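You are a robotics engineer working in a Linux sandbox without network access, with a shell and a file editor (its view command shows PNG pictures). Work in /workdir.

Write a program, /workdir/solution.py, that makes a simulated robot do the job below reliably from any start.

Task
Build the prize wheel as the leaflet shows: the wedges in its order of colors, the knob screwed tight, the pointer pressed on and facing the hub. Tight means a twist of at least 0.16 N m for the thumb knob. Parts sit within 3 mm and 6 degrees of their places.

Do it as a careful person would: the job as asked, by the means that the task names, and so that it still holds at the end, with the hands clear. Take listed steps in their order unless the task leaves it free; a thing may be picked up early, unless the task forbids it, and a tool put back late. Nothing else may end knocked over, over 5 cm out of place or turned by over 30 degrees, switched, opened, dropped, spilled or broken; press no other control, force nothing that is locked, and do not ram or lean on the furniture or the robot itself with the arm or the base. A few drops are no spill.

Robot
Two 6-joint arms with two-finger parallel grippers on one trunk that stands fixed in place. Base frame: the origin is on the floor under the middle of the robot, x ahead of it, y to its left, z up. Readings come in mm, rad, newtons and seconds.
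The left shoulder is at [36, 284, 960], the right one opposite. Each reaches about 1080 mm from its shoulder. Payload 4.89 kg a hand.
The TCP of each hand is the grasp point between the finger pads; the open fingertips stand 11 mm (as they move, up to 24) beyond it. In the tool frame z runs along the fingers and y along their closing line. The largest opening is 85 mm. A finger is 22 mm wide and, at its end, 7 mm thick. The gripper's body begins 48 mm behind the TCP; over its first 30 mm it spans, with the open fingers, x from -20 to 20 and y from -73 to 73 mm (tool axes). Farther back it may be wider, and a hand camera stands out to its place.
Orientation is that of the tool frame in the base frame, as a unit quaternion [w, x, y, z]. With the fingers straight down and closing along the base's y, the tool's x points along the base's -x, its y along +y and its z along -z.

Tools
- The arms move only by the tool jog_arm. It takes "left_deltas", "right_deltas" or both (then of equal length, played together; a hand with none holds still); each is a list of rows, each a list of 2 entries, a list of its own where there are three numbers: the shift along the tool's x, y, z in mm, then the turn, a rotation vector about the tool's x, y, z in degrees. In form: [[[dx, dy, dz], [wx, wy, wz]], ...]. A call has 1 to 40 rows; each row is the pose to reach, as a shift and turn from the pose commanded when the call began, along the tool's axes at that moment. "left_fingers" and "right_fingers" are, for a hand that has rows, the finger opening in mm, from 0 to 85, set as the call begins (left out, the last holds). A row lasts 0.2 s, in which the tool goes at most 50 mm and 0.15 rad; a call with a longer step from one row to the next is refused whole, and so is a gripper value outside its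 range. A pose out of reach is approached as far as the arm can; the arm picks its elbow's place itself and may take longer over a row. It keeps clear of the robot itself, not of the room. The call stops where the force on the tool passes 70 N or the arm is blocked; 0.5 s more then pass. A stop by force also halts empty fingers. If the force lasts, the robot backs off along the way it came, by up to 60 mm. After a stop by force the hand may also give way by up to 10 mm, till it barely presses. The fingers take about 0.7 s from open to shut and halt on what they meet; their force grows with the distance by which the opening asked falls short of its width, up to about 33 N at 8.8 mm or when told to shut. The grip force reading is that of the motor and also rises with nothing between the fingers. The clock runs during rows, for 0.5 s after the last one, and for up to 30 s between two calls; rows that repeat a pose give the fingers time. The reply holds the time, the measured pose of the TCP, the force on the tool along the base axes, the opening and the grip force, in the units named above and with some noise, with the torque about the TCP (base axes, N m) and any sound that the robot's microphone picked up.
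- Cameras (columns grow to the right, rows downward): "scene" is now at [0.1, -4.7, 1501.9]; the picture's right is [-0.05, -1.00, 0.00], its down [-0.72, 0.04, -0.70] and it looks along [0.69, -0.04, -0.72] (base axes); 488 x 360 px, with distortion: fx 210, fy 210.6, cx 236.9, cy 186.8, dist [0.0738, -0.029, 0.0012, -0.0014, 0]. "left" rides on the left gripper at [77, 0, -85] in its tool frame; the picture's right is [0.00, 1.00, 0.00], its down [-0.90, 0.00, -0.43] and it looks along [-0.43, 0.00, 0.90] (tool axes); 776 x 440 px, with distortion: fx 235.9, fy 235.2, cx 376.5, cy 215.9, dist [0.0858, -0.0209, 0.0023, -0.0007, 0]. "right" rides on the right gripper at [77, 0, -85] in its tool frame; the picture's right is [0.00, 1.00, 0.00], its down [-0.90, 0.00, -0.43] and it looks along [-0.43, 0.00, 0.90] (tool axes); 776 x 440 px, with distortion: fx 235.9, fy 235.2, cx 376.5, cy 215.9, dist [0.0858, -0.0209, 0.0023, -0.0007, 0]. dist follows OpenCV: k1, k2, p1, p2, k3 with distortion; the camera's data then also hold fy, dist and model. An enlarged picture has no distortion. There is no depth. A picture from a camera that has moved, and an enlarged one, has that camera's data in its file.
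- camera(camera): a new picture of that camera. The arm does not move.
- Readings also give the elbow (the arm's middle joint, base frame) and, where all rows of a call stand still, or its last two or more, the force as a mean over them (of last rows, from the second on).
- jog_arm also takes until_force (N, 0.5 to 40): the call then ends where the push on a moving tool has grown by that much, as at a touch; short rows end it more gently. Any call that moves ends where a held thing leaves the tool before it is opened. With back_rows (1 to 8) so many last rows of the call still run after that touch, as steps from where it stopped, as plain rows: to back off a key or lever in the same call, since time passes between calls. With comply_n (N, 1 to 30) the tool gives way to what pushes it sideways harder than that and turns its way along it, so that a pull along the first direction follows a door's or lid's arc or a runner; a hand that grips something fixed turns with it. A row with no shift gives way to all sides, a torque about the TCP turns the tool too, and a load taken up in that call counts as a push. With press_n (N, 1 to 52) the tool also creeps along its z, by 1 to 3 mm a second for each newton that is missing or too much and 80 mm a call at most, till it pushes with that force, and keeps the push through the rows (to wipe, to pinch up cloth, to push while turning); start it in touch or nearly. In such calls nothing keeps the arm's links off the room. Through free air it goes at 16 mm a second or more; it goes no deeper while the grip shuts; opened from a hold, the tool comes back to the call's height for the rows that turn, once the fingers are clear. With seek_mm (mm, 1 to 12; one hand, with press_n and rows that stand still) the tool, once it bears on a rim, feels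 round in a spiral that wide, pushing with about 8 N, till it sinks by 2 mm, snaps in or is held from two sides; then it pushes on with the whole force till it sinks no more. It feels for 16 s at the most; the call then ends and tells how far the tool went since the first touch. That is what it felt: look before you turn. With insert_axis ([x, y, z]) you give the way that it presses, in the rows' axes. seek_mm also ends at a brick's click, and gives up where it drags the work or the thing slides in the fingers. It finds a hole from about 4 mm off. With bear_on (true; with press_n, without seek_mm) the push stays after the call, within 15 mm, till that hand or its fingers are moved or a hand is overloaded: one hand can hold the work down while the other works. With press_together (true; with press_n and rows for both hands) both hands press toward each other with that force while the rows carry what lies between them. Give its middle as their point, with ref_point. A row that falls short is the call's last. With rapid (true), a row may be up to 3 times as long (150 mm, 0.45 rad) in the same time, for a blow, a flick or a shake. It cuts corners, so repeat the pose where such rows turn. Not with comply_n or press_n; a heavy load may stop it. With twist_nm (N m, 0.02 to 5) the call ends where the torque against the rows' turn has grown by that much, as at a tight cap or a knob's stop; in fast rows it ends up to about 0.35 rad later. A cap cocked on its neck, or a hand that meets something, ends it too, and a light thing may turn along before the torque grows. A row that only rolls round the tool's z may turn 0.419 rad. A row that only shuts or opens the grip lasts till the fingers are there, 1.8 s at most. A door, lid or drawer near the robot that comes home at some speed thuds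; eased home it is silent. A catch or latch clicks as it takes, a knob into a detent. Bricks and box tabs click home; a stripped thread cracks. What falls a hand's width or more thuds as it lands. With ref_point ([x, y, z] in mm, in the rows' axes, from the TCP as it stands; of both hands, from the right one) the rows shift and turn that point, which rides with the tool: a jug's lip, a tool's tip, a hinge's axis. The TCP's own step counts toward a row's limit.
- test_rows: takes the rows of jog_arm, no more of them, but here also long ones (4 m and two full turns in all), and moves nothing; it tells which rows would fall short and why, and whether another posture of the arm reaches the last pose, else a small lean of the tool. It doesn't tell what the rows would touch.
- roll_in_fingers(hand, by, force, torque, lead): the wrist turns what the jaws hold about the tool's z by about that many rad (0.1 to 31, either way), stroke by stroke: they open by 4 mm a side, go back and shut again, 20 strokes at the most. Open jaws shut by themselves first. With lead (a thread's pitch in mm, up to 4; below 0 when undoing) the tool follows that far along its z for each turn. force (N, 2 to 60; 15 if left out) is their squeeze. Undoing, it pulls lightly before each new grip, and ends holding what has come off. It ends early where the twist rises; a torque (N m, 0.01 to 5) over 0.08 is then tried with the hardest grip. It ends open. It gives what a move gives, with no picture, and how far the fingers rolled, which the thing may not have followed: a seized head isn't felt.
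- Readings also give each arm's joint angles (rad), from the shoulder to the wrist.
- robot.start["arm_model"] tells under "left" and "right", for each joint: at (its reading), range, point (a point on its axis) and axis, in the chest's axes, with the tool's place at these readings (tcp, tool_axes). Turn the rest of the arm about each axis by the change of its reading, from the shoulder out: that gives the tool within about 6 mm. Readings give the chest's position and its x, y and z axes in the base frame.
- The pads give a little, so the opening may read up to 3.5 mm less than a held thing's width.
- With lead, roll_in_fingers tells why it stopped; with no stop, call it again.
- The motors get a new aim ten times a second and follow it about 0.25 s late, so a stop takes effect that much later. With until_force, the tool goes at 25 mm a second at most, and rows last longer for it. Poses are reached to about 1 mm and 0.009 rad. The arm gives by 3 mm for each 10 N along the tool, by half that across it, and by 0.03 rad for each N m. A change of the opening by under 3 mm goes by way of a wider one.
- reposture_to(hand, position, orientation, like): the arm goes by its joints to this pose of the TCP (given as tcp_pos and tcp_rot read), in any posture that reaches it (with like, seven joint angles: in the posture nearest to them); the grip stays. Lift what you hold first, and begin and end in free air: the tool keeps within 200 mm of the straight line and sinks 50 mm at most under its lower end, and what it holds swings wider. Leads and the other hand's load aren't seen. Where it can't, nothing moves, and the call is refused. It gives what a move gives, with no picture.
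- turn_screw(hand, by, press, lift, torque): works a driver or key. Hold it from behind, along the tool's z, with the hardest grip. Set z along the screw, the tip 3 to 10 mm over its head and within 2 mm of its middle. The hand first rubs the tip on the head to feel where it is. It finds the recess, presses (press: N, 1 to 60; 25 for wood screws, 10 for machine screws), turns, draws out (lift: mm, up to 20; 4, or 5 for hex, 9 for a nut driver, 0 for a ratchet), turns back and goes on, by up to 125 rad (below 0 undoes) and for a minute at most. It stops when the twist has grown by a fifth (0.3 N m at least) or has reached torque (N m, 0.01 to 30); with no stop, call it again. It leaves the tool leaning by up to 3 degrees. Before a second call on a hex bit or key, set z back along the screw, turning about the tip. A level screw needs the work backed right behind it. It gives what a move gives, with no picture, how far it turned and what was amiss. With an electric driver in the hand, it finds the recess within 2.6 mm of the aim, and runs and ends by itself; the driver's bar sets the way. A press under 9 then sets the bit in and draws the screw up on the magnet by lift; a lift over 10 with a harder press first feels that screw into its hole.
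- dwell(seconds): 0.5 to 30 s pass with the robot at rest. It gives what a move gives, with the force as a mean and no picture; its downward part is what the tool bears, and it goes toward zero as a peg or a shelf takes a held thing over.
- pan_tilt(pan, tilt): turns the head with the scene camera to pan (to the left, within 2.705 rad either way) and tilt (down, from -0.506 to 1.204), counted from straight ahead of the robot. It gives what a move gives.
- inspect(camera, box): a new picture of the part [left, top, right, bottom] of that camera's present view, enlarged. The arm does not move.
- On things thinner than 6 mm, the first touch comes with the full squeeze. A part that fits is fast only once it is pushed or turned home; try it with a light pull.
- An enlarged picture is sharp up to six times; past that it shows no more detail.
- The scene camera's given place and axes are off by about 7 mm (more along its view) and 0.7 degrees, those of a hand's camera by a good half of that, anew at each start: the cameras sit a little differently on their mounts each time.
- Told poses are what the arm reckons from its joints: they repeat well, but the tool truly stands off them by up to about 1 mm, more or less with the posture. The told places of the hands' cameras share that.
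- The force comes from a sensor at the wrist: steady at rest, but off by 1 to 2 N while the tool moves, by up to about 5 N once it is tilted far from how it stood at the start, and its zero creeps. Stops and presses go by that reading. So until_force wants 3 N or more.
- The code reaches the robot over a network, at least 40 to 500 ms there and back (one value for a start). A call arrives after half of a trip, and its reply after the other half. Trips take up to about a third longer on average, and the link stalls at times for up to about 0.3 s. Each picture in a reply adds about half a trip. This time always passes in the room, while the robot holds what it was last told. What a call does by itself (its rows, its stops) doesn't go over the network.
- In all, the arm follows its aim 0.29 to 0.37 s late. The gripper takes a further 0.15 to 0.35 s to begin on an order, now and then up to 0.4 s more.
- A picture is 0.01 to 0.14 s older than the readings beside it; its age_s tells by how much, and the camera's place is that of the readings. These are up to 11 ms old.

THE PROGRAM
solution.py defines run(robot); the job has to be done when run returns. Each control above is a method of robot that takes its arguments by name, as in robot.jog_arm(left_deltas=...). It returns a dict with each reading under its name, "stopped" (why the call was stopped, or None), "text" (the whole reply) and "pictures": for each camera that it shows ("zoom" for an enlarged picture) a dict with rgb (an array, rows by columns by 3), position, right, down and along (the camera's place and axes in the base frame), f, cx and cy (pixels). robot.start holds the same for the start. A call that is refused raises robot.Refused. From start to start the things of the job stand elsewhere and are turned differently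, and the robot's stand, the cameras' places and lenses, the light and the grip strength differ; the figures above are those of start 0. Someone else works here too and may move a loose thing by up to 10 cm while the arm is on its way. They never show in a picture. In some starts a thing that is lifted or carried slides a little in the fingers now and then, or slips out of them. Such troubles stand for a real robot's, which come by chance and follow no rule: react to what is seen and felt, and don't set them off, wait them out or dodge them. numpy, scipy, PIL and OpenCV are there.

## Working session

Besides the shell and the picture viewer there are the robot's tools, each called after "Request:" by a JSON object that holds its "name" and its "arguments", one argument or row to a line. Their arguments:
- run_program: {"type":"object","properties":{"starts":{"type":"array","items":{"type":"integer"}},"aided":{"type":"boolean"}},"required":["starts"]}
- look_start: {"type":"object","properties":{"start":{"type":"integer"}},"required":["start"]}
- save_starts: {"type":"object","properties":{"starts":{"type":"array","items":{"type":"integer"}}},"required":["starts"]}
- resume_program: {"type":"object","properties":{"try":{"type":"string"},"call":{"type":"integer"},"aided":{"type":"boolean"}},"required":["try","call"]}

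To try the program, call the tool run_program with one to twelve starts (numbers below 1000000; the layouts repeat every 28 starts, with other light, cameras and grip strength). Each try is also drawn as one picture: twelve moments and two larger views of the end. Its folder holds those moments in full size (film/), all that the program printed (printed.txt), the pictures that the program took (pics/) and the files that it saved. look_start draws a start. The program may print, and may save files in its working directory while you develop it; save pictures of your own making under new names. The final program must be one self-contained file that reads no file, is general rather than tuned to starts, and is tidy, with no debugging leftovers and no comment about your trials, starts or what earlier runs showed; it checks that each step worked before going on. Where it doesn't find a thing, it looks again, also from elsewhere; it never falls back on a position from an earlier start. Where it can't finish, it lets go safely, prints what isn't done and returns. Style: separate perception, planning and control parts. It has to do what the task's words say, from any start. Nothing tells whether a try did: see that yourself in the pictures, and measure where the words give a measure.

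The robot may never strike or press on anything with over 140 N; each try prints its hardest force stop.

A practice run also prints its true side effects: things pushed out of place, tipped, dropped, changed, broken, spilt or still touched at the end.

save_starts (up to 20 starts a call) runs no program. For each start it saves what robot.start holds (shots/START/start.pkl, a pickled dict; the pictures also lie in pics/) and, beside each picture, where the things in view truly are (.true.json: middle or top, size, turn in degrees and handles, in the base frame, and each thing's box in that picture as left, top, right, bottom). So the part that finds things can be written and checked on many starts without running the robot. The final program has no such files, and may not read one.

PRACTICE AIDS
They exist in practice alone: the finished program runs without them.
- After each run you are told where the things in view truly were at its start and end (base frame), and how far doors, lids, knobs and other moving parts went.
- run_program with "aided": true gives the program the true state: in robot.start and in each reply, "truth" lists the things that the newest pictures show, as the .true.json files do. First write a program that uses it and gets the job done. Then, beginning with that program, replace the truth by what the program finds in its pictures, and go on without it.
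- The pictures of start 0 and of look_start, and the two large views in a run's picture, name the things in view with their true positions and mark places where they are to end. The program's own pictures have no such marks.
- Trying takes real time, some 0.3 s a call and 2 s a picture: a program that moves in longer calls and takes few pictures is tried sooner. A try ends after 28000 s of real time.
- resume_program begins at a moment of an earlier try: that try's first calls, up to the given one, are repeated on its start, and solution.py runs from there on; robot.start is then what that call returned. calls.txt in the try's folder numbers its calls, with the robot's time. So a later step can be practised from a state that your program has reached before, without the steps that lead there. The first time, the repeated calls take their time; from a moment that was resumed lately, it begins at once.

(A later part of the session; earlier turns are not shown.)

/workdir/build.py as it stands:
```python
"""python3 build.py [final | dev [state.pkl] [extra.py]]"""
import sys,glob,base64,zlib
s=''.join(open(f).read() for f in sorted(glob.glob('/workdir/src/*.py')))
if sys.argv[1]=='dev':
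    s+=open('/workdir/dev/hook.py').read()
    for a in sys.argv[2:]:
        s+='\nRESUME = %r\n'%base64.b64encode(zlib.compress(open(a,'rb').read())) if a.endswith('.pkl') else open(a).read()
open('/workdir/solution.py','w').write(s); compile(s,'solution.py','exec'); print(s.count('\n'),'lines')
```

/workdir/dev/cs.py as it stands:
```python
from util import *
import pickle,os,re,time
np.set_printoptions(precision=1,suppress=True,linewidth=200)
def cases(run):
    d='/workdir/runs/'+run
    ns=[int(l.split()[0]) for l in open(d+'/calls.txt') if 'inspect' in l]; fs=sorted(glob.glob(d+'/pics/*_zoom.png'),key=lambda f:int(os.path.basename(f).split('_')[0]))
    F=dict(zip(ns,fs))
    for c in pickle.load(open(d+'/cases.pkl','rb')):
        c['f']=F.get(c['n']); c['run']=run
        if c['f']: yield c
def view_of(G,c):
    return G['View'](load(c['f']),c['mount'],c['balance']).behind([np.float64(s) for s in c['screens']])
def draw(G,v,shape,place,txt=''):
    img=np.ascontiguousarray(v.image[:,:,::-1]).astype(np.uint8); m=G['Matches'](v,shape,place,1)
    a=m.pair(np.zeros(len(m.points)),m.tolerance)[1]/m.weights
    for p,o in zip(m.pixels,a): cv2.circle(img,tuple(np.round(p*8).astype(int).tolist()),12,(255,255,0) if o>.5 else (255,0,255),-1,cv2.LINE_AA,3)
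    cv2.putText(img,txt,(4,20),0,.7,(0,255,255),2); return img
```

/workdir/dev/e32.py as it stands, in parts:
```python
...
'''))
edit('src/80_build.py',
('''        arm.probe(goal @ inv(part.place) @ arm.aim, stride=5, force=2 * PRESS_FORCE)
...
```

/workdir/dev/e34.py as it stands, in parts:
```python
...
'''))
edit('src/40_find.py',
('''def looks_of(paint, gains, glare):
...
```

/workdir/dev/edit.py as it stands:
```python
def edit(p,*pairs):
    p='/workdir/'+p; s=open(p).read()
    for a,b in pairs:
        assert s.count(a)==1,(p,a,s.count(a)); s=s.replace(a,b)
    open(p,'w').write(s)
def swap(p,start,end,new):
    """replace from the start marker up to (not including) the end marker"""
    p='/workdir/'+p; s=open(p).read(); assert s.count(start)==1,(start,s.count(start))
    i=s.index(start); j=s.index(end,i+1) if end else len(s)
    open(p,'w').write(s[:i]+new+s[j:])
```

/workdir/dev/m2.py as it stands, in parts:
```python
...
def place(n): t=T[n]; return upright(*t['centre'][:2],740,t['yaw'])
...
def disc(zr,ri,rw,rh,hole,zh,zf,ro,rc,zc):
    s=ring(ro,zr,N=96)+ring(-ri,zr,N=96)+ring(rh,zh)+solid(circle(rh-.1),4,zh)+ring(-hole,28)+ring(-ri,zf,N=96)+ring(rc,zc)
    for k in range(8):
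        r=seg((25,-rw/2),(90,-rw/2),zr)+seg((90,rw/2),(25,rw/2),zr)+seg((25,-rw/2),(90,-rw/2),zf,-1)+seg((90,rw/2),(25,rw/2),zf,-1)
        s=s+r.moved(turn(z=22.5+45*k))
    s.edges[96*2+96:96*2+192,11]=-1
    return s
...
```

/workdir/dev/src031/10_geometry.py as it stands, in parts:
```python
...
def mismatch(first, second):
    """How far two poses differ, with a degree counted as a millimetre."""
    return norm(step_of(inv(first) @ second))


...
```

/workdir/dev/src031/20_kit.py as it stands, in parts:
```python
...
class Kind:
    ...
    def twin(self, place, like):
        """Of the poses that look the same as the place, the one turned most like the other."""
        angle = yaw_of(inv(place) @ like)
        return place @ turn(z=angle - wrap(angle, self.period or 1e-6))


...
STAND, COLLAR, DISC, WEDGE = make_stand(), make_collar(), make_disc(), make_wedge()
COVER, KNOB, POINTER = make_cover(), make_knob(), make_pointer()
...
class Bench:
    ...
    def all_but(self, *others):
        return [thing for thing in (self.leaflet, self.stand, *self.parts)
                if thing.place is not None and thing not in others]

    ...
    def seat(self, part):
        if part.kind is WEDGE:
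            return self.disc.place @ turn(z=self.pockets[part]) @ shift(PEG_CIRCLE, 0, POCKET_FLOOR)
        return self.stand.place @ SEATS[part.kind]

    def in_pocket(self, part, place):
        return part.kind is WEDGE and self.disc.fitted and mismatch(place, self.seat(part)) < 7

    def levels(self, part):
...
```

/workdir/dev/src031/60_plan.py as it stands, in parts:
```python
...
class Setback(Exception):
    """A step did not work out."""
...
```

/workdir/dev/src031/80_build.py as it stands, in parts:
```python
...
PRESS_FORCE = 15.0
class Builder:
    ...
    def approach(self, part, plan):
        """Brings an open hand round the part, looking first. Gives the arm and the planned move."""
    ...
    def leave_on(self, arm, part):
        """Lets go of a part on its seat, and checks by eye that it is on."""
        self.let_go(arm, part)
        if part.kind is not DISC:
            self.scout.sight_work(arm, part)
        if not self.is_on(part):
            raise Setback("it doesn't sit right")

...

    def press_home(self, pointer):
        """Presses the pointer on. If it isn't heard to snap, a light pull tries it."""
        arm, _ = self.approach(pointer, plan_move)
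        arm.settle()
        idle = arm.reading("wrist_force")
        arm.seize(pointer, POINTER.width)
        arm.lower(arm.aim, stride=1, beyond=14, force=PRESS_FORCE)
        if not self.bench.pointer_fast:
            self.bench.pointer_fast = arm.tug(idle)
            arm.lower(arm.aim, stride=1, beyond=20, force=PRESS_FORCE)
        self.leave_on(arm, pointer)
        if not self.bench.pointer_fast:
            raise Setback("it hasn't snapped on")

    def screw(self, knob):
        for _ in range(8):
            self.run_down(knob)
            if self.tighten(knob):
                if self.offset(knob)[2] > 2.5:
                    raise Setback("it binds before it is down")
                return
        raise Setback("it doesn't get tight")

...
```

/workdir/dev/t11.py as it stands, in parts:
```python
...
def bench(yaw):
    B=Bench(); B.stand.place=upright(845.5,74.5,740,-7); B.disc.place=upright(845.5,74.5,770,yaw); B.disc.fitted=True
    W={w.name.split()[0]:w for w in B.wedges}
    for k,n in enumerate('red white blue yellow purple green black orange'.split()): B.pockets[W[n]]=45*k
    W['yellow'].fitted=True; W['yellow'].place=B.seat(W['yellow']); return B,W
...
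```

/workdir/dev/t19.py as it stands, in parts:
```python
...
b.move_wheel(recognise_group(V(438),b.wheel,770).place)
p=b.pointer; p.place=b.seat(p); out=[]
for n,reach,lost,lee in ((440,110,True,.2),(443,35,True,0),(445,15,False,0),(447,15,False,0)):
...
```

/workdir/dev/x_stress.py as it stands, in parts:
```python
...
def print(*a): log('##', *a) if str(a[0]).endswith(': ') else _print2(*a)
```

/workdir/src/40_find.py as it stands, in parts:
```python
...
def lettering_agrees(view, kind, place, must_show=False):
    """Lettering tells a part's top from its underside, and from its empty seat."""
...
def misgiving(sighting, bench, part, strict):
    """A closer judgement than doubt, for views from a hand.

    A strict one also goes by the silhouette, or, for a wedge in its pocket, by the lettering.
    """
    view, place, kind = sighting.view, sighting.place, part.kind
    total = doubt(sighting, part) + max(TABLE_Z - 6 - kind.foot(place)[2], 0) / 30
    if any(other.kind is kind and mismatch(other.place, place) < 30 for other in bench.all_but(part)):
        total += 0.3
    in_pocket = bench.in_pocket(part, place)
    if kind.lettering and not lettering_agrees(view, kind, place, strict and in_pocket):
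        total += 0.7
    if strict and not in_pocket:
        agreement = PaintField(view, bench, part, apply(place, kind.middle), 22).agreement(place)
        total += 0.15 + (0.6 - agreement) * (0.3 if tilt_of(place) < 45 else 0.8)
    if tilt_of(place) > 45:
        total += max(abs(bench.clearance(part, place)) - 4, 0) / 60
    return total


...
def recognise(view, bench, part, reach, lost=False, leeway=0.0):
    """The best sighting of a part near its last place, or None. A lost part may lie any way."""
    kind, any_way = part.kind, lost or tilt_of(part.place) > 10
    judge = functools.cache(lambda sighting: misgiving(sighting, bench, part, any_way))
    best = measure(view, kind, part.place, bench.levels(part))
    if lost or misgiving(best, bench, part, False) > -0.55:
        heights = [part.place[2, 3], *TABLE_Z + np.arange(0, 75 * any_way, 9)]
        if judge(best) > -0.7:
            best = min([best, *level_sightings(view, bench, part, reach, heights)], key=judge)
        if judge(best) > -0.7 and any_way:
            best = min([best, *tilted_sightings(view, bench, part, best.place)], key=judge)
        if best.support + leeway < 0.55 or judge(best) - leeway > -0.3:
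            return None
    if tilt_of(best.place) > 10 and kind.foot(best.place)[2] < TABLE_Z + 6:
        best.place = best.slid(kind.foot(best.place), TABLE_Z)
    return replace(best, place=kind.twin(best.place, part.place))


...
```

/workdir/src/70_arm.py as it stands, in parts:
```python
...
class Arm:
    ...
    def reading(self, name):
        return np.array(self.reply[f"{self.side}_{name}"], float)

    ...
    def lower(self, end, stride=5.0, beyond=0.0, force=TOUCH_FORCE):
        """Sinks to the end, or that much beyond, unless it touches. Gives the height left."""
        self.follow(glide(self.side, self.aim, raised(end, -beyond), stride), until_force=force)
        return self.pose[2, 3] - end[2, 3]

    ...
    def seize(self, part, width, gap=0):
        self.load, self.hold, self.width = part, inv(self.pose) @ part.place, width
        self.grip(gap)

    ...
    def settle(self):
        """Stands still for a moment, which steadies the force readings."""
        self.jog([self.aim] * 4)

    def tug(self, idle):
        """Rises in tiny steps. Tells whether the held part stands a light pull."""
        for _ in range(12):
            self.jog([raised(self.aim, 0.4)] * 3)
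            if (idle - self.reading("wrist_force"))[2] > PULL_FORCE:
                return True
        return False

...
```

```bash
cd /workdir/dev && cat > e35.py <<'EOF'
from edit import *
edit('src/20_kit.py',('''    def in_pocket(self, part, place):
        return part.kind is WEDGE and self.disc.fitted and mismatch(place, self.seat(part)) < 7
''','''    def seated(self, part, place):
        base = self.disc if part.kind is WEDGE else self.stand
        return base.fitted and mismatch(part.kind.twin(self.seat(part), place), place) < 7

    def taken(self, part, place):
        """Whether another part of the same kind is known to be at that place."""
        return any(other.kind is part.kind and mismatch(other.place, place) < 30
                   for other in self.all_but(part))
'''))
edit('src/40_find.py',
('''    if any(other.kind is kind and mismatch(other.place, place) < 30 for other in bench.all_but(part)):
        total += 0.3
    in_pocket = bench.in_pocket(part, place)
    if kind.lettering and not lettering_agrees(view, kind, place, strict and in_pocket):
        total += 0.7
    if strict and not in_pocket:
''','''    seated = bench.seated(part, place)
    if bench.taken(part, place):
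        total += 0.3
    if kind.lettering and not lettering_agrees(view, kind, place, strict and seated):
        total += 0.7
    if strict and not seated:
'''),
('''or, for a wedge in its pocket, by the lettering.''','''or, for a part on its seat, by any lettering.'''),
('''        if judge(best) > -0.7 and any_way:
''','''        if any_way and judge(best) > (-0.55 if bench.seated(part, best.place) else -0.7):
'''))
swap('src/80_build.py','    def press_home(','    def screw(','''    def press_home(self, pointer):
        """Presses the pointer on. If it isn't heard to snap, a light pull tries it."""
        for _ in range(3):
            arm, _ = self.approach(pointer, plan_move)
            arm.settle()
            idle = arm.reading("wrist_force")
            arm.seize(pointer, POINTER.width)
            arm.lower(arm.aim, stride=1, beyond=14, force=PRESS_FORCE)
            if not self.bench.pointer_fast:
                self.bench.pointer_fast = arm.tug(idle)
                arm.lower(arm.aim, stride=1, beyond=20, force=PRESS_FORCE)
            self.leave_on(arm, pointer)
            if self.bench.pointer_fast:
                return
            print("The pointer is not fast yet")
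        raise Setback("it hasn't snapped on")

''')
EOF
python3 e35.py; OMP_NUM_THREADS=1 python3 t19.py; cat /tmp/bash_jobs.1000/c19beef7f61a/stdout /tmp/bash_jobs.1000/c19beef7f61a/stderr; ps aux | grep t17 | head -3
```

```text
yellow wedge [-3.   2.7  5.2 -0.3  0.2 -0. ] 0.8172279499044919 [0.9 0.9 0.9]
440 tool [ 831.8 -123.1  954.8] 0
    [-0.2  0.1 -0.4  0.  -0.2  0.1] sup 0.81 mis -0.66 -0.57
    [-0.3  0.8 -2.2  0.5 -0.4  0.1] sup 0.89 mis -0.74 -0.65
443 tool [ 805.5 -117.9  864.4] 0
    [ 0.2 -0.  -0.3 -0.1 -0.1  0.1] sup 0.87 mis -0.72 -0.63
    [  -0.7    2.4   48.2  125.8 -126.5    5. ] sup 0.85 mis -0.68 -0.69
445 tool [ 808.8 -146.   858.4] 39
    [ 1.1 -0.2 -0.7 -0.2 -0.1  0.1] sup 0.90 mis -0.75 -0.58
    [   0.5   -0.1   51.4  127.3 -126.8    0.1] sup 0.71 mis -0.58 -0.22
447 tool [ 806.5 -146.8  861.6] 40
    [ 1.1  0.  -0.6 -0.2 -0.1  0.1] sup 0.91 mis -0.76 -0.59
    [   0.9    0.2   51.2  127.2 -127.     0.2] sup 0.71 mis -0.56 -0.20
Counter({(False, 'hit'): 1306, (True, 'hit'): 308, (True, 'none'): 147, (True, 'miss'): 53, (False, 'none'): 11, (True, 'FALSE'): 10, (False, 'FALSE'): 6, (False, 'miss'): 2})
Counter({(False, 'hit'): 1306, (True, 'hit'): 308, (True, 'none'): 147, (True, 'miss'): 53, (False, 'none'): 11, (True, 'FALSE'): 10, (False, 'FALSE'): 6, (False, 'miss'): 2})

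real	43m8.967s
user	83m1.959s
sys	1m27.394s
agent    11764  0.0  0.0   4320  2604 ?        S    06:43   0:00 grep t17
```

```bash
cd /workdir/dev && sed -i 's/^p=b.pointer; p.place=b.seat(p); out=\[\]/b.stand.fitted=True; p=b.pointer; p.place=b.seat(p); out=[]/' t19.py && OMP_NUM_THREADS=1 python3 t19.py; python3 - <<'EOF'
exec(open('t18.py').read())
import numpy as np
d=np.array([B[k]['m']-A[k]['m'] for k in A]); print(np.percentile(d,[0,1,5,50,95,99,100]).round(3),(abs(d)>.01).sum())
for k,r in B.items():
    if cls(r)=='FALSE': print(k,{a:(round(b,2) if isinstance(b,float) else b) for a,b in r.items()}.values().__repr__().replace('np.float64',''))
print(Counter((r['name'],r['true']>20) for r in B.values() if cls(r)=='miss'))
EOF
```

```text
yellow wedge [-3.   2.7  5.2 -0.3  0.2 -0. ] 0.8172279499044919 [0.9 0.9 0.9]
440 tool [ 831.8 -123.1  954.8] 0
    [-0.2  0.1 -0.4  0.  -0.2  0.1] sup 0.81 mis -0.66 -0.66
    [-0.3  0.8 -2.2  0.5 -0.4  0.1] sup 0.89 mis -0.74 -0.74
443 tool [ 805.5 -117.9  864.4] 0
    [ 0.2 -0.  -0.3 -0.1 -0.1  0.1] sup 0.87 mis -0.72 -0.72
    [ 0.2 -0.  -0.3 -0.1 -0.1  0.1] sup 0.87 mis -0.72 -0.72
445 tool [ 808.8 -146.   858.4] 39
    [ 1.1 -0.2 -0.7 -0.2 -0.1  0.1] sup 0.90 mis -0.75 -0.75
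    [ 1.1 -0.2 -0.7 -0.2 -0.1  0.1] sup 0.90 mis -0.75 -0.75
447 tool [ 806.5 -146.8  861.6] 40
    [ 1.1  0.  -0.6 -0.2 -0.1  0.1] sup 0.91 mis -0.76 -0.76
    [ 1.2  0.  -0.6 -0.2 -0.1  0.1] sup 0.89 mis -0.75 -0.75
Counter({(False, 'hit'): 1306, (True, 'hit'): 308, (True, 'none'): 147, (True, 'miss'): 53, (False, 'none'): 11, (True, 'FALSE'): 10, (False, 'FALSE'): 6, (False, 'miss'): 2})
Counter({(False, 'hit'): 1306, (True, 'hit'): 308, (True, 'none'): 147, (True, 'miss'): 53, (False, 'none'): 11, (True, 'FALSE'): 10, (False, 'FALSE'): 6, (False, 'miss'): 2})
[-0.142 -0.047 -0.016  0.     0.     0.     0.223] 120
('016_start13', 384) dict_values(['red wedge', True, (-0.46), (0.69), (3.04), (0.02), 13, True])
('016_start15', 90) dict_values(['collar', True, (-0.74), (0.96), (1.88), (0.01), 180, True])
('016_start15', 92) dict_values(['collar', True, (-0.78), (0.98), (1.86), (0.03), 180, True])
('016_start15', 94) dict_values(['collar', False, (-0.85), (0.99), (1.73), (0.02), 180, True])
('016_start15', 109) dict_values(['collar', False, (-0.81), (0.98), (1.64), (0.02), 180, True])
('016_start19', 638) dict_values(['knob', True, (-0.33), (0.55), (1.66), (105.36), 66, True])
('016_start22', 712) dict_values(['pointer', True, (-0.62), (0.62), (2.55), (77.77), 90, True])
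('016_start22', 761) dict_values(['pointer', True, (-0.6), (0.77), (6.52), (172.07), 0, True])
('016_start22', 763) dict_values(['pointer', True, (-0.83), (0.86), (35.58), (179.68), 0, True])
('017_start46', 202) dict_values(['orange wedge', True, (-0.68), (0.8), (2.77), (131.09), 0, True])
('018_start55', 449) dict_values(['knob', False, (-0.48), (0.66), (0.88), (1.96), 180, True])
('018_start55', 451) dict_values(['knob', False, (-0.4), (0.68), (1.0), (1.13), 180, True])
('018_start91', 501) dict_values(['pointer', True, (-0.37), (0.71), (22.45), (128.39), 90, True])
('018_start91', 505) dict_values(['pointer', True, (-0.46), (0.67), (3.54), (102.06), 90, True])
('023_start2801', 26) dict_values(['blue wedge', False, (-0.62), (0.76), (8.07), (0.09), 0, True])
('023_start2801', 27) dict_values(['blue wedge', False, (-0.7), (0.84), (8.29), (0.13), 0, True])
Counter({('knob', True): 31, ('pointer', True): 13, ('white wedge', True): 5, ('disc', False): 3, ('hub cover', True): 1, ('yellow wedge', False): 1, ('collar', False): 1})
```

```bash
cd /workdir && python3 build.py final && python3 dev/lint.py && cp solution.py dev/solution_034.py && grep -n "in_pocket" solution.py; diff dev/solution_031.py solution.py | grep -c '^>'
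```

```text
2176 lines
0 long lines of 2176
54
```

Request:
{"name": "run_program", "arguments": {
  "starts": [2853,5600,5601,5602,5603,5604,5605,5606,5607,5608,5610,5621]
}}

```text
start 2853: the program ran to its end; ended at 889 s after 423 calls; force stops 0; side effects: none; picture: runs/034_start2853/film.png
truly, at the start (base frame, mm): wheel stand middle [834.0, -23.0, 778.0], turned -7.0 degrees; glide collar middle [640.0, 113.0, 745.0], turned -96.0 degrees; ribbed disc middle [906.0, 354.0, 754.0], turned -150.0 degrees; red wedge middle [771.0, -212.0, 753.0], turned -108.0 degrees; white wedge middle [672.0, -195.0, 753.0], turned 180.0 degrees; blue wedge middle [909.0, -274.0, 753.0], turned -38.0 degrees; yellow wedge middle [651.0, -510.0, 753.0], turned 106.0 degrees; purple wedge middle [966.0, -395.0, 753.0], turned 47.0 degrees; green wedge middle [630.0, 0.0, 753.0], turned -53.0 degrees; black wedge middle [664.0, -302.0, 753.0], turned 7.0 degrees; orange wedge middle [764.0, -414.0, 753.0], turned 105.0 degrees; hub cover middle [635.0, 320.0, 749.0], turned 92.0 degrees; thumb knob middle [698.0, 189.0, 753.0], turned 117.0 degrees; arrow pointer middle [678.0, 464.0, 766.0], turned 34.0 degrees
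truly, at the end (base frame, mm): wheel stand middle [829.0, 43.0, 778.0], turned -7.0 degrees; glide collar middle [809.0, 46.0, 765.0], turned -113.0 degrees; ribbed disc middle [809.0, 46.0, 784.0], turned 174.0 degrees; red wedge middle [866.0, 40.0, 789.0], turned -5.0 degrees; white wedge middle [853.0, 83.0, 789.0], turned 39.0 degrees; blue wedge middle [814.0, 104.0, 789.0], turned 85.0 degrees; yellow wedge middle [771.0, 90.0, 789.0], turned 129.0 degrees; purple wedge middle [750.0, 51.0, 789.0], turned 175.0 degrees; green wedge middle [763.0, 9.0, 789.0], turned -141.0 degrees; black wedge middle [803.0, -13.0, 789.0], turned -95.0 degrees; orange wedge middle [846.0, 1.0, 789.0], turned -51.0 degrees; hub cover middle [808.0, 45.0, 794.0], turned 61.0 degrees; thumb knob middle [809.0, 45.0, 818.0], turned 128.0 degrees; arrow pointer middle [915.0, 32.0, 786.0], turned -7.0 degrees
Trouble with the kit: the yellow wedge is not where it was
Leaflet, clockwise: yellow wedge, blue wedge, white wedge, red wedge, orange wedge, black wedge, green wedge, purple wedge
Fitted: collar
Fitted: disc
Fitted: yellow wedge
Fitted: blue wedge
Fitted: white wedge
Fitted: red wedge
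Fitted: orange wedge
Fitted: black wedge
Fitted: green wedge
Fitted: purple wedge
Fitted: hub cover
The knob took a twist of 0.48 N m
Fitted: knob
Fitted: pointer
The prize wheel is complete.

start 5600: the program ran to its end; ended at 835 s after 394 calls; force stops 0; side effects: none; picture: runs/034_start5600/film.png
truly, at the start (base frame, mm): wheel stand middle [756.0, -58.0, 778.0], turned -87.0 degrees; glide collar middle [572.0, -61.0, 745.0], turned 168.0 degrees; ribbed disc middle [779.0, 229.0, 754.0], turned -91.0 degrees; red wedge middle [733.0, -395.0, 753.0], turned 3.0 degrees; white wedge middle [583.0, -232.0, 753.0], turned -179.0 degrees; blue wedge middle [854.0, -386.0, 753.0], turned 100.0 degrees; yellow wedge middle [612.0, -478.0, 753.0], turned 8.0 degrees; purple wedge middle [722.0, -260.0, 753.0], turned 19.0 degrees; green wedge middle [844.0, -263.0, 753.0], turned 153.0 degrees; black wedge middle [630.0, -386.0, 753.0], turned 1.0 degrees; orange wedge middle [840.0, -559.0, 753.0], turned 52.0 degrees; hub cover middle [711.0, 428.0, 749.0], turned 4.0 degrees; thumb knob middle [644.0, 448.0, 753.0], turned -105.0 degrees; arrow pointer middle [583.0, 182.0, 766.0], turned 7.0 degrees
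truly, at the end (base frame, mm): wheel stand middle [756.0, -57.0, 778.0], turned -87.0 degrees; glide collar middle [755.0, -37.0, 765.0], turned 164.0 degrees; ribbed disc middle [755.0, -37.0, 784.0], turned -133.0 degrees; red wedge middle [757.0, -96.0, 789.0], turned -87.0 degrees; white wedge middle [798.0, -77.0, 789.0], turned -42.0 degrees; blue wedge middle [813.0, -35.0, 789.0], turned 2.0 degrees; yellow wedge middle [794.0, 6.0, 789.0], turned 47.0 degrees; purple wedge middle [752.0, 21.0, 789.0], turned 93.0 degrees; green wedge middle [712.0, 2.0, 789.0], turned 138.0 degrees; black wedge middle [697.0, -40.0, 789.0], turned -178.0 degrees; orange wedge middle [716.0, -80.0, 789.0], turned -132.0 degrees; hub cover middle [754.0, -37.0, 794.0], turned -32.0 degrees; thumb knob middle [755.0, -37.0, 818.0], turned -132.0 degrees; arrow pointer middle [760.0, -144.0, 786.0], turned -87.0 degrees
Leaflet, clockwise: yellow wedge, blue wedge, white wedge, red wedge, orange wedge, black wedge, green wedge, purple wedge
Fitted: collar
Fitted: disc
Fitted: yellow wedge
Fitted: blue wedge
Fitted: white wedge
Fitted: red wedge
Fitted: orange wedge
Fitted: black wedge
Fitted: green wedge
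Fitted: purple wedge
Fitted: hub cover
The knob took a twist of 0.40 N m
Fitted: knob
Fitted: pointer
The prize wheel is complete.

start 5601: the program ran to its end; ended at 782 s after 386 calls; force stops 0; side effects: none; picture: runs/034_start5601/film.png
truly, at the start (base frame, mm): wheel stand middle [745.0, 44.0, 778.0], turned -90.0 degrees; glide collar middle [583.0, 224.0, 745.0], turned -92.0 degrees; ribbed disc middle [809.0, 363.0, 754.0], turned 106.0 degrees; red wedge middle [836.0, -426.0, 753.0], turned 55.0 degrees; white wedge middle [553.0, -38.0, 753.0], turned 51.0 degrees; blue wedge middle [584.0, -436.0, 753.0], turned 93.0 degrees; yellow wedge middle [622.0, -286.0, 753.0], turned -171.0 degrees; purple wedge middle [960.0, -140.0, 753.0], turned 9.0 degrees; green wedge middle [918.0, -251.0, 753.0], turned 25.0 degrees; black wedge middle [784.0, -238.0, 753.0], turned 53.0 degrees; orange wedge middle [658.0, -183.0, 753.0], turned -167.0 degrees; hub cover middle [606.0, 439.0, 749.0], turned 47.0 degrees; thumb knob middle [624.0, 520.0, 753.0], turned 155.0 degrees; arrow pointer middle [641.0, 322.0, 766.0], turned 126.0 degrees
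truly, at the end (base frame, mm): wheel stand middle [744.0, 43.0, 778.0], turned -90.0 degrees; glide collar middle [744.0, 63.0, 765.0], turned -99.0 degrees; ribbed disc middle [744.0, 63.0, 784.0], turned 90.0 degrees; red wedge middle [745.0, 5.0, 789.0], turned -89.0 degrees; white wedge middle [787.0, 22.0, 789.0], turned -45.0 degrees; blue wedge middle [802.0, 64.0, 789.0], turned 1.0 degrees; yellow wedge middle [786.0, 105.0, 789.0], turned 45.0 degrees; purple wedge middle [743.0, 122.0, 789.0], turned 90.0 degrees; green wedge middle [703.0, 104.0, 789.0], turned 135.0 degrees; black wedge middle [685.0, 62.0, 789.0], turned -179.0 degrees; orange wedge middle [703.0, 21.0, 789.0], turned -134.0 degrees; hub cover middle [745.0, 63.0, 794.0], turned 12.0 degrees; thumb knob middle [744.0, 63.0, 818.0], turned 90.0 degrees; arrow pointer middle [744.0, -44.0, 786.0], turned -90.0 degrees
Leaflet, clockwise: yellow wedge, blue wedge, white wedge, red wedge, orange wedge, black wedge, green wedge, purple wedge
Fitted: collar
Fitted: disc
Fitted: yellow wedge
Fitted: blue wedge
Fitted: white wedge
Fitted: red wedge
Fitted: orange wedge
Fitted: black wedge
Fitted: green wedge
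Fitted: purple wedge
Fitted: hub cover
The knob took a twist of 0.47 N m
Fitted: knob
Fitted: pointer
The prize wheel is complete.

start 5602: the program ran to its end; ended at 691 s after 391 calls; force stops 0; side effects: none; picture: runs/034_start5602/film.png
truly, at the start (base frame, mm): wheel stand middle [785.0, -79.0, 778.0], turned -5.0 degrees; glide collar middle [703.0, 293.0, 745.0], turned -137.0 degrees; ribbed disc middle [893.0, 219.0, 754.0], turned -71.0 degrees; red wedge middle [673.0, -387.0, 753.0], turned 52.0 degrees; white wedge middle [826.0, -292.0, 753.0], turned -149.0 degrees; blue wedge middle [1059.0, -397.0, 753.0], turned -150.0 degrees; yellow wedge middle [941.0, -305.0, 753.0], turned 97.0 degrees; purple wedge middle [987.0, -169.0, 753.0], turned -103.0 degrees; green wedge middle [1041.0, -519.0, 753.0], turned -107.0 degrees; black wedge middle [899.0, -426.0, 753.0], turned 2.0 degrees; orange wedge middle [745.0, -619.0, 753.0], turned 102.0 degrees; hub cover middle [696.0, 124.0, 749.0], turned 56.0 degrees; thumb knob middle [813.0, 385.0, 753.0], turned -57.0 degrees; arrow pointer middle [718.0, 405.0, 766.0], turned 90.0 degrees
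truly, at the end (base frame, mm): wheel stand middle [783.0, -79.0, 778.0], turned -5.0 degrees; glide collar middle [763.0, -77.0, 765.0], turned -158.0 degrees; ribbed disc middle [764.0, -77.0, 784.0], turned -108.0 degrees; red wedge middle [818.0, -95.0, 789.0], turned -18.0 degrees; white wedge middle [816.0, -51.0, 789.0], turned 27.0 degrees; blue wedge middle [782.0, -22.0, 789.0], turned 72.0 degrees; yellow wedge middle [737.0, -25.0, 789.0], turned 117.0 degrees; purple wedge middle [709.0, -59.0, 789.0], turned 162.0 degrees; green wedge middle [712.0, -103.0, 789.0], turned -153.0 degrees; black wedge middle [745.0, -133.0, 789.0], turned -108.0 degrees; orange wedge middle [789.0, -130.0, 789.0], turned -63.0 degrees; hub cover middle [763.0, -77.0, 794.0], turned 32.0 degrees; thumb knob middle [763.0, -77.0, 818.0], turned -95.0 degrees; arrow pointer middle [870.0, -86.0, 786.0], turned -5.0 degrees
Leaflet, clockwise: yellow wedge, blue wedge, white wedge, red wedge, orange wedge, black wedge, green wedge, purple wedge
Fitted: collar
Fitted: disc
Fitted: yellow wedge
Fitted: blue wedge
Fitted: white wedge
Fitted: red wedge
Fitted: orange wedge
Fitted: black wedge
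Fitted: green wedge
Fitted: purple wedge
Fitted: hub cover
The knob took a twist of 0.46 N m
Fitted: knob
Fitted: pointer
The prize wheel is complete.

start 5603: the program ran to its end; ended at 1077 s after 519 calls; force stops 0; side effects: none; picture: runs/034_start5603/film.png
truly, at the start (base frame, mm): wheel stand middle [887.0, -89.0, 778.0], turned -89.0 degrees; glide collar middle [712.0, -48.0, 745.0], turned -92.0 degrees; ribbed disc middle [887.0, 185.0, 754.0], turned -74.0 degrees; red wedge middle [824.0, -384.0, 753.0], turned 10.0 degrees; white wedge middle [698.0, -140.0, 753.0], turned 177.0 degrees; blue wedge middle [1038.0, -443.0, 753.0], turned 157.0 degrees; yellow wedge middle [701.0, -525.0, 753.0], turned -49.0 degrees; purple wedge middle [777.0, -288.0, 753.0], turned -174.0 degrees; green wedge middle [952.0, -292.0, 753.0], turned -161.0 degrees; black wedge middle [712.0, -413.0, 753.0], turned -8.0 degrees; orange wedge middle [848.0, -540.0, 753.0], turned -31.0 degrees; hub cover middle [697.0, 37.0, 749.0], turned 179.0 degrees; thumb knob middle [813.0, 386.0, 753.0], turned 42.0 degrees; arrow pointer middle [695.0, 158.0, 766.0], turned 146.0 degrees
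truly, at the end (base frame, mm): wheel stand middle [886.0, -89.0, 778.0], turned -88.0 degrees; glide collar middle [886.0, -69.0, 765.0], turned -97.0 degrees; ribbed disc middle [885.0, -69.0, 784.0], turned -87.0 degrees; red wedge middle [888.0, -128.0, 789.0], turned -87.0 degrees; white wedge middle [929.0, -109.0, 789.0], turned -42.0 degrees; blue wedge middle [943.0, -67.0, 789.0], turned 3.0 degrees; yellow wedge middle [925.0, -26.0, 789.0], turned 47.0 degrees; purple wedge middle [882.0, -10.0, 792.0], turned 92.0 degrees; green wedge middle [842.0, -30.0, 789.0], turned 138.0 degrees; black wedge middle [827.0, -72.0, 789.0], turned -177.0 degrees; orange wedge middle [846.0, -112.0, 789.0], turned -132.0 degrees; hub cover middle [886.0, -69.0, 796.0], turned 24.0 degrees; thumb knob middle [813.0, 386.0, 753.0], turned 42.0 degrees; arrow pointer middle [695.0, 158.0, 766.0], turned 146.0 degrees
Leaflet, clockwise: yellow wedge, blue wedge, white wedge, red wedge, orange wedge, black wedge, green wedge, purple wedge
Fitted: collar
Fitted: disc
Fitted: yellow wedge
Fitted: blue wedge
Fitted: white wedge
Fitted: red wedge
Fitted: orange wedge
Fitted: black wedge
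Fitted: green wedge
Trouble with the purple wedge: it doesn't sit right
Fitted: purple wedge
The purple wedge needs a closer look
Fitted: purple wedge
Trouble with the hub cover: it doesn't sit right
Trouble with the hub cover: it doesn't sit right
Trouble with the hub cover: it doesn't sit right
Trouble with the hub cover: it doesn't sit right
Trouble with the hub cover: it doesn't sit right
Trouble with the hub cover: it doesn't sit right
Trouble with the hub cover: it doesn't sit right
Trouble with the hub cover: it doesn't sit right
Giving up: 8 attempts with the hub cover failed
Not fitted: hub cover, knob, pointer

start 5604: the program ran to its end; ended at 683 s after 395 calls; force stops 0; side effects: none; picture: runs/034_start5604/film.png
truly, at the start (base frame, mm): wheel stand middle [797.0, 14.0, 778.0], turned -91.0 degrees; glide collar middle [630.0, 48.0, 745.0], turned 5.0 degrees; ribbed disc middle [895.0, 308.0, 754.0], turned 104.0 degrees; red wedge middle [784.0, -292.0, 753.0], turned 0.0 degrees; white wedge middle [669.0, -194.0, 753.0], turned 160.0 degrees; blue wedge middle [882.0, -292.0, 753.0], turned -86.0 degrees; yellow wedge middle [731.0, -425.0, 753.0], turned -111.0 degrees; purple wedge middle [770.0, -172.0, 753.0], turned -2.0 degrees; green wedge middle [915.0, -173.0, 753.0], turned 81.0 degrees; black wedge middle [676.0, -321.0, 753.0], turned -5.0 degrees; orange wedge middle [907.0, -401.0, 753.0], turned 83.0 degrees; hub cover middle [690.0, 309.0, 749.0], turned 93.0 degrees; thumb knob middle [676.0, 397.0, 753.0], turned -11.0 degrees; arrow pointer middle [730.0, 527.0, 766.0], turned -155.0 degrees
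truly, at the end (base frame, mm): wheel stand middle [798.0, 15.0, 778.0], turned -91.0 degrees; glide collar middle [799.0, 35.0, 765.0], turned 11.0 degrees; ribbed disc middle [798.0, 34.0, 784.0], turned 87.0 degrees; red wedge middle [796.0, -25.0, 789.0], turned -93.0 degrees; white wedge middle [837.0, -10.0, 789.0], turned -48.0 degrees; blue wedge middle [857.0, 31.0, 789.0], turned -3.0 degrees; yellow wedge middle [842.0, 73.0, 789.0], turned 42.0 degrees; purple wedge middle [801.0, 92.0, 789.0], turned 87.0 degrees; green wedge middle [760.0, 77.0, 789.0], turned 132.0 degrees; black wedge middle [740.0, 37.0, 789.0], turned 177.0 degrees; orange wedge middle [755.0, -6.0, 789.0], turned -138.0 degrees; hub cover middle [799.0, 34.0, 794.0], turned 77.0 degrees; thumb knob middle [798.0, 35.0, 818.0], turned -46.0 degrees; arrow pointer middle [797.0, -72.0, 786.0], turned -91.0 degrees
Leaflet, clockwise: yellow wedge, blue wedge, white wedge, red wedge, orange wedge, black wedge, green wedge, purple wedge
Fitted: collar
Fitted: disc
Fitted: yellow wedge
Fitted: blue wedge
Fitted: white wedge
Fitted: red wedge
Fitted: orange wedge
Fitted: black wedge
Fitted: green wedge
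Fitted: purple wedge
The black wedge needs a closer look
Fitted: black wedge
Fitted: hub cover
The knob took a twist of 0.53 N m
Fitted: knob
Fitted: pointer
The prize wheel is complete.

start 5605: the program ran to its end; ended at 861 s after 421 calls; force stops 0; side effects: none; picture: runs/034_start5605/film.png
truly, at the start (base frame, mm): wheel stand middle [793.0, -12.0, 778.0], turned 2.0 degrees; glide collar middle [600.0, -90.0, 745.0], turned -9.0 degrees; ribbed disc middle [814.0, 283.0, 754.0], turned 7.0 degrees; red wedge middle [731.0, -341.0, 753.0], turned 3.0 degrees; white wedge middle [602.0, -198.0, 753.0], turned 113.0 degrees; blue wedge middle [983.0, -345.0, 753.0], turned 125.0 degrees; yellow wedge middle [609.0, -521.0, 753.0], turned 18.0 degrees; purple wedge middle [757.0, -175.0, 753.0], turned 0.0 degrees; green wedge middle [895.0, -185.0, 753.0], turned 99.0 degrees; black wedge middle [616.0, -346.0, 753.0], turned -35.0 degrees; orange wedge middle [851.0, -349.0, 753.0], turned 7.0 degrees; hub cover middle [631.0, 208.0, 749.0], turned 8.0 degrees; thumb knob middle [573.0, 57.0, 753.0], turned -26.0 degrees; arrow pointer middle [645.0, 416.0, 766.0], turned -103.0 degrees
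truly, at the end (base frame, mm): wheel stand middle [793.0, -13.0, 778.0], turned 2.0 degrees; glide collar middle [773.0, -14.0, 765.0], turned -2.0 degrees; ribbed disc middle [773.0, -14.0, 784.0], turned -11.0 degrees; red wedge middle [830.0, -25.0, 789.0], turned -11.0 degrees; white wedge middle [821.0, 19.0, 789.0], turned 34.0 degrees; blue wedge middle [783.0, 44.0, 789.0], turned 79.0 degrees; yellow wedge middle [741.0, 34.0, 789.0], turned 124.0 degrees; purple wedge middle [716.0, -2.0, 789.0], turned 169.0 degrees; green wedge middle [725.0, -46.0, 789.0], turned -146.0 degrees; black wedge middle [762.0, -71.0, 789.0], turned -101.0 degrees; orange wedge middle [805.0, -63.0, 789.0], turned -56.0 degrees; hub cover middle [772.0, -14.0, 794.0], turned -12.0 degrees; thumb knob middle [773.0, -13.0, 818.0], turned -43.0 degrees; arrow pointer middle [880.0, -10.0, 786.0], turned 2.0 degrees
Leaflet, clockwise: yellow wedge, blue wedge, white wedge, red wedge, orange wedge, black wedge, green wedge, purple wedge
Fitted: collar
Fitted: disc
Fitted: yellow wedge
Fitted: blue wedge
Fitted: white wedge
Fitted: red wedge
Fitted: orange wedge
Fitted: black wedge
Fitted: green wedge
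Fitted: purple wedge
Fitted: hub cover
The knob took a twist of 0.03 N m
The knob took a twist of 0.41 N m
Fitted: knob
Fitted: pointer
The prize wheel is complete.

start 5606: the program ran to its end; ended at 811 s after 432 calls; force stops 0; side effects: none; picture: runs/034_start5606/film.png
truly, at the start (base frame, mm): wheel stand middle [879.0, 120.0, 778.0], turned 92.0 degrees; glide collar middle [708.0, 102.0, 745.0], turned 0.0 degrees; ribbed disc middle [880.0, 380.0, 754.0], turned -80.0 degrees; red wedge middle [1019.0, -328.0, 753.0], turned -37.0 degrees; white wedge middle [688.0, -102.0, 753.0], turned -176.0 degrees; blue wedge middle [1030.0, -201.0, 753.0], turned -9.0 degrees; yellow wedge middle [817.0, -347.0, 753.0], turned -146.0 degrees; purple wedge middle [694.0, 0.0, 753.0], turned -168.0 degrees; green wedge middle [968.0, -98.0, 753.0], turned 162.0 degrees; black wedge middle [699.0, -230.0, 753.0], turned -8.0 degrees; orange wedge middle [840.0, -89.0, 753.0], turned 135.0 degrees; hub cover middle [863.0, 563.0, 749.0], turned -35.0 degrees; thumb knob middle [708.0, 394.0, 753.0], turned 156.0 degrees; arrow pointer middle [781.0, 543.0, 766.0], turned -91.0 degrees
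truly, at the end (base frame, mm): wheel stand middle [879.0, 120.0, 778.0], turned 92.0 degrees; glide collar middle [880.0, 100.0, 765.0], turned -4.0 degrees; ribbed disc middle [880.0, 100.0, 784.0], turned -92.0 degrees; red wedge middle [881.0, 158.0, 789.0], turned 88.0 degrees; white wedge middle [839.0, 143.0, 789.0], turned 133.0 degrees; blue wedge middle [822.0, 102.0, 789.0], turned 178.0 degrees; yellow wedge middle [838.0, 61.0, 789.0], turned -137.0 degrees; purple wedge middle [878.0, 43.0, 789.0], turned -92.0 degrees; green wedge middle [919.0, 58.0, 789.0], turned -47.0 degrees; black wedge middle [937.0, 98.0, 789.0], turned -2.0 degrees; orange wedge middle [922.0, 140.0, 789.0], turned 43.0 degrees; hub cover middle [880.0, 100.0, 794.0], turned -67.0 degrees; thumb knob middle [880.0, 100.0, 818.0], turned 138.0 degrees; arrow pointer middle [875.0, 207.0, 786.0], turned 92.0 degrees
Leaflet, clockwise: yellow wedge, blue wedge, white wedge, red wedge, orange wedge, black wedge, green wedge, purple wedge
Fitted: collar
Fitted: disc
Fitted: yellow wedge
Fitted: blue wedge
Fitted: white wedge
Fitted: red wedge
Fitted: orange wedge
Fitted: black wedge
Fitted: green wedge
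Fitted: purple wedge
Fitted: hub cover
The knob took a twist of 0.72 N m
Fitted: knob
Fitted: pointer
The prize wheel is complete.

start 5607: the program ran to its end; ended at 901 s after 425 calls; force stops 0; side effects: none; picture: runs/034_start5607/film.png
truly, at the start (base frame, mm): wheel stand middle [863.0, -47.0, 778.0], turned -88.0 degrees; glide collar middle [702.0, -64.0, 745.0], turned -32.0 degrees; ribbed disc middle [882.0, 223.0, 754.0], turned -75.0 degrees; red wedge middle [835.0, -397.0, 753.0], turned -180.0 degrees; white wedge middle [694.0, -252.0, 753.0], turned -178.0 degrees; blue wedge middle [1051.0, -286.0, 753.0], turned 68.0 degrees; yellow wedge middle [699.0, -466.0, 753.0], turned 175.0 degrees; purple wedge middle [829.0, -279.0, 753.0], turned 71.0 degrees; green wedge middle [939.0, -290.0, 753.0], turned -21.0 degrees; black wedge middle [707.0, -354.0, 753.0], turned 10.0 degrees; orange wedge middle [878.0, -531.0, 753.0], turned -9.0 degrees; hub cover middle [685.0, 84.0, 749.0], turned 3.0 degrees; thumb knob middle [919.0, 387.0, 753.0], turned 45.0 degrees; arrow pointer middle [691.0, 318.0, 766.0], turned -169.0 degrees
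truly, at the end (base frame, mm): wheel stand middle [863.0, -46.0, 778.0], turned -88.0 degrees; glide collar middle [863.0, -26.0, 765.0], turned -39.0 degrees; ribbed disc middle [863.0, -26.0, 784.0], turned -88.0 degrees; red wedge middle [865.0, -84.0, 789.0], turned -88.0 degrees; white wedge middle [906.0, -66.0, 789.0], turned -43.0 degrees; blue wedge middle [921.0, -23.0, 789.0], turned 2.0 degrees; yellow wedge middle [902.0, 17.0, 789.0], turned 47.0 degrees; purple wedge middle [860.0, 32.0, 789.0], turned 92.0 degrees; green wedge middle [820.0, 14.0, 789.0], turned 137.0 degrees; black wedge middle [805.0, -28.0, 789.0], turned -178.0 degrees; orange wedge middle [823.0, -69.0, 789.0], turned -133.0 degrees; hub cover middle [863.0, -26.0, 794.0], turned -11.0 degrees; thumb knob middle [863.0, -26.0, 818.0], turned 0.0 degrees; arrow pointer middle [866.0, -133.0, 786.0], turned -89.0 degrees
Leaflet, clockwise: yellow wedge, blue wedge, white wedge, red wedge, orange wedge, black wedge, green wedge, purple wedge
Fitted: collar
Fitted: disc
Trouble with the yellow wedge: the fingers don't hold it
Fitted: yellow wedge
Fitted: blue wedge
Trouble with the white wedge: the fingers don't hold it
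Fitted: white wedge
Fitted: red wedge
Fitted: orange wedge
Fitted: black wedge
Fitted: green wedge
Fitted: purple wedge
Fitted: hub cover
The knob took a twist of 0.45 N m
Fitted: knob
Fitted: pointer
The prize wheel is complete.

start 5608: the program ran to its end; ended at 732 s after 398 calls; force stops 0; side effects: none; picture: runs/034_start5608/film.png
truly, at the start (base frame, mm): wheel stand middle [867.0, 48.0, 778.0], turned -89.0 degrees; glide collar middle [735.0, 276.0, 745.0], turned 31.0 degrees; ribbed disc middle [903.0, 325.0, 754.0], turned 95.0 degrees; red wedge middle [939.0, -406.0, 753.0], turned -155.0 degrees; white wedge middle [678.0, -69.0, 753.0], turned 17.0 degrees; blue wedge middle [822.0, -242.0, 753.0], turned 176.0 degrees; yellow wedge middle [749.0, -465.0, 753.0], turned 37.0 degrees; purple wedge middle [823.0, -144.0, 753.0], turned -87.0 degrees; green wedge middle [972.0, -167.0, 753.0], turned -163.0 degrees; black wedge middle [705.0, -178.0, 753.0], turned 93.0 degrees; orange wedge middle [915.0, -272.0, 753.0], turned 177.0 degrees; hub cover middle [688.0, 95.0, 749.0], turned 147.0 degrees; thumb knob middle [872.0, 486.0, 753.0], turned 90.0 degrees; arrow pointer middle [664.0, 294.0, 766.0], turned 68.0 degrees
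truly, at the end (base frame, mm): wheel stand middle [867.0, 48.0, 778.0], turned -89.0 degrees; glide collar middle [867.0, 68.0, 765.0], turned 11.0 degrees; ribbed disc middle [867.0, 68.0, 784.0], turned 82.0 degrees; red wedge middle [859.0, 10.0, 789.0], turned -98.0 degrees; white wedge middle [903.0, 22.0, 789.0], turned -53.0 degrees; blue wedge middle [924.0, 60.0, 789.0], turned -8.0 degrees; yellow wedge middle [913.0, 103.0, 789.0], turned 37.0 degrees; purple wedge middle [875.0, 125.0, 789.0], turned 82.0 degrees; green wedge middle [831.0, 114.0, 789.0], turned 128.0 degrees; black wedge middle [810.0, 75.0, 789.0], turned 172.0 degrees; orange wedge middle [821.0, 33.0, 789.0], turned -143.0 degrees; hub cover middle [867.0, 68.0, 794.0], turned 156.0 degrees; thumb knob middle [867.0, 68.0, 818.0], turned 47.0 degrees; arrow pointer middle [868.0, -39.0, 786.0], turned -89.0 degrees
Leaflet, clockwise: yellow wedge, blue wedge, white wedge, red wedge, orange wedge, black wedge, green wedge, purple wedge
Fitted: collar
Fitted: disc
Fitted: yellow wedge
Fitted: blue wedge
Fitted: white wedge
Fitted: red wedge
Fitted: orange wedge
Fitted: black wedge
Fitted: green wedge
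Fitted: purple wedge
Fitted: hub cover
The knob took a twist of 0.51 N m
Fitted: knob
Fitted: pointer
The prize wheel is complete.

start 5610: the program ran to its end; ended at 885 s after 441 calls; force stops 0; side effects: none; picture: runs/034_start5610/film.png
truly, at the start (base frame, mm): wheel stand middle [867.0, 14.0, 778.0], turned -90.0 degrees; glide collar middle [725.0, 255.0, 745.0], turned 36.0 degrees; ribbed disc middle [893.0, 300.0, 754.0], turned -93.0 degrees; red wedge middle [797.0, -312.0, 753.0], turned -25.0 degrees; white wedge middle [672.0, -42.0, 753.0], turned 42.0 degrees; blue wedge middle [1095.0, -288.0, 753.0], turned 168.0 degrees; yellow wedge middle [767.0, -466.0, 753.0], turned 89.0 degrees; purple wedge middle [802.0, -181.0, 753.0], turned -115.0 degrees; green wedge middle [936.0, -220.0, 753.0], turned -127.0 degrees; black wedge middle [682.0, -339.0, 753.0], turned 110.0 degrees; orange wedge middle [1012.0, -443.0, 753.0], turned 168.0 degrees; hub cover middle [724.0, 362.0, 749.0], turned 128.0 degrees; thumb knob middle [717.0, 152.0, 753.0], turned -26.0 degrees; arrow pointer middle [722.0, 537.0, 766.0], turned -71.0 degrees
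truly, at the end (base frame, mm): wheel stand middle [866.0, 15.0, 778.0], turned -90.0 degrees; glide collar middle [866.0, 35.0, 765.0], turned 30.0 degrees; ribbed disc middle [866.0, 35.0, 784.0], turned -84.0 degrees; red wedge middle [872.0, -23.0, 789.0], turned -84.0 degrees; white wedge middle [912.0, -2.0, 789.0], turned -39.0 degrees; blue wedge middle [923.0, 42.0, 789.0], turned 6.0 degrees; yellow wedge middle [902.0, 81.0, 789.0], turned 51.0 degrees; purple wedge middle [859.0, 94.0, 789.0], turned 97.0 degrees; green wedge middle [821.0, 71.0, 789.0], turned 141.0 degrees; black wedge middle [808.0, 28.0, 789.0], turned -173.0 degrees; orange wedge middle [830.0, -11.0, 789.0], turned -129.0 degrees; hub cover middle [866.0, 35.0, 794.0], turned 114.0 degrees; thumb knob middle [866.0, 35.0, 818.0], turned -45.0 degrees; arrow pointer middle [865.0, -72.0, 786.0], turned -90.0 degrees
Leaflet, clockwise: yellow wedge, blue wedge, white wedge, red wedge, orange wedge, black wedge, green wedge, purple wedge
Fitted: collar
Trouble with the disc: the fingers don't hold it
Trouble with the disc: the disc is not where it was
Fitted: disc
Fitted: yellow wedge
Fitted: blue wedge
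Fitted: white wedge
Fitted: red wedge
Fitted: orange wedge
Fitted: black wedge
Fitted: green wedge
Fitted: purple wedge
Fitted: hub cover
The knob took a twist of 0.51 N m
Fitted: knob
Fitted: pointer
The prize wheel is complete.

start 5621: the program ran to its end; ended at 801 s after 390 calls; force stops 0; side effects: none; picture: runs/034_start5621/film.png
truly, at the start (base frame, mm): wheel stand middle [805.0, -33.0, 778.0], turned -88.0 degrees; glide collar middle [627.0, 229.0, 745.0], turned 117.0 degrees; ribbed disc middle [781.0, 228.0, 754.0], turned -178.0 degrees; red wedge middle [781.0, -387.0, 753.0], turned 7.0 degrees; white wedge middle [717.0, -568.0, 753.0], turned 99.0 degrees; blue wedge middle [964.0, -334.0, 753.0], turned 37.0 degrees; yellow wedge middle [680.0, -454.0, 753.0], turned -172.0 degrees; purple wedge middle [773.0, -274.0, 753.0], turned -67.0 degrees; green wedge middle [955.0, -217.0, 753.0], turned 177.0 degrees; black wedge middle [640.0, -229.0, 753.0], turned -45.0 degrees; orange wedge middle [894.0, -461.0, 753.0], turned 34.0 degrees; hub cover middle [632.0, 446.0, 749.0], turned 114.0 degrees; thumb knob middle [635.0, 319.0, 753.0], turned 173.0 degrees; arrow pointer middle [811.0, 453.0, 766.0], turned -153.0 degrees
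truly, at the end (base frame, mm): wheel stand middle [804.0, -33.0, 778.0], turned -88.0 degrees; glide collar middle [803.0, -13.0, 765.0], turned 88.0 degrees; ribbed disc middle [803.0, -13.0, 784.0], turned 174.0 degrees; red wedge middle [797.0, -72.0, 789.0], turned -96.0 degrees; white wedge middle [840.0, -59.0, 789.0], turned -51.0 degrees; blue wedge middle [862.0, -20.0, 789.0], turned -6.0 degrees; yellow wedge middle [849.0, 24.0, 789.0], turned 39.0 degrees; purple wedge middle [809.0, 45.0, 789.0], turned 84.0 degrees; green wedge middle [767.0, 31.0, 789.0], turned 129.0 degrees; black wedge middle [745.0, -7.0, 789.0], turned 174.0 degrees; orange wedge middle [757.0, -50.0, 789.0], turned -141.0 degrees; hub cover middle [803.0, -13.0, 794.0], turned 65.0 degrees; thumb knob middle [803.0, -13.0, 818.0], turned 137.0 degrees; arrow pointer middle [807.0, -120.0, 786.0], turned -88.0 degrees
Leaflet, clockwise: yellow wedge, blue wedge, white wedge, red wedge, orange wedge, black wedge, green wedge, purple wedge
Fitted: collar
Fitted: disc
Fitted: yellow wedge
Fitted: blue wedge
Fitted: white wedge
Fitted: red wedge
Fitted: orange wedge
Fitted: black wedge
Fitted: green wedge
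Fitted: purple wedge
Fitted: hub cover
The knob took a twist of 0.52 N m
Fitted: knob
Fitted: pointer
The prize wheel is complete.
```

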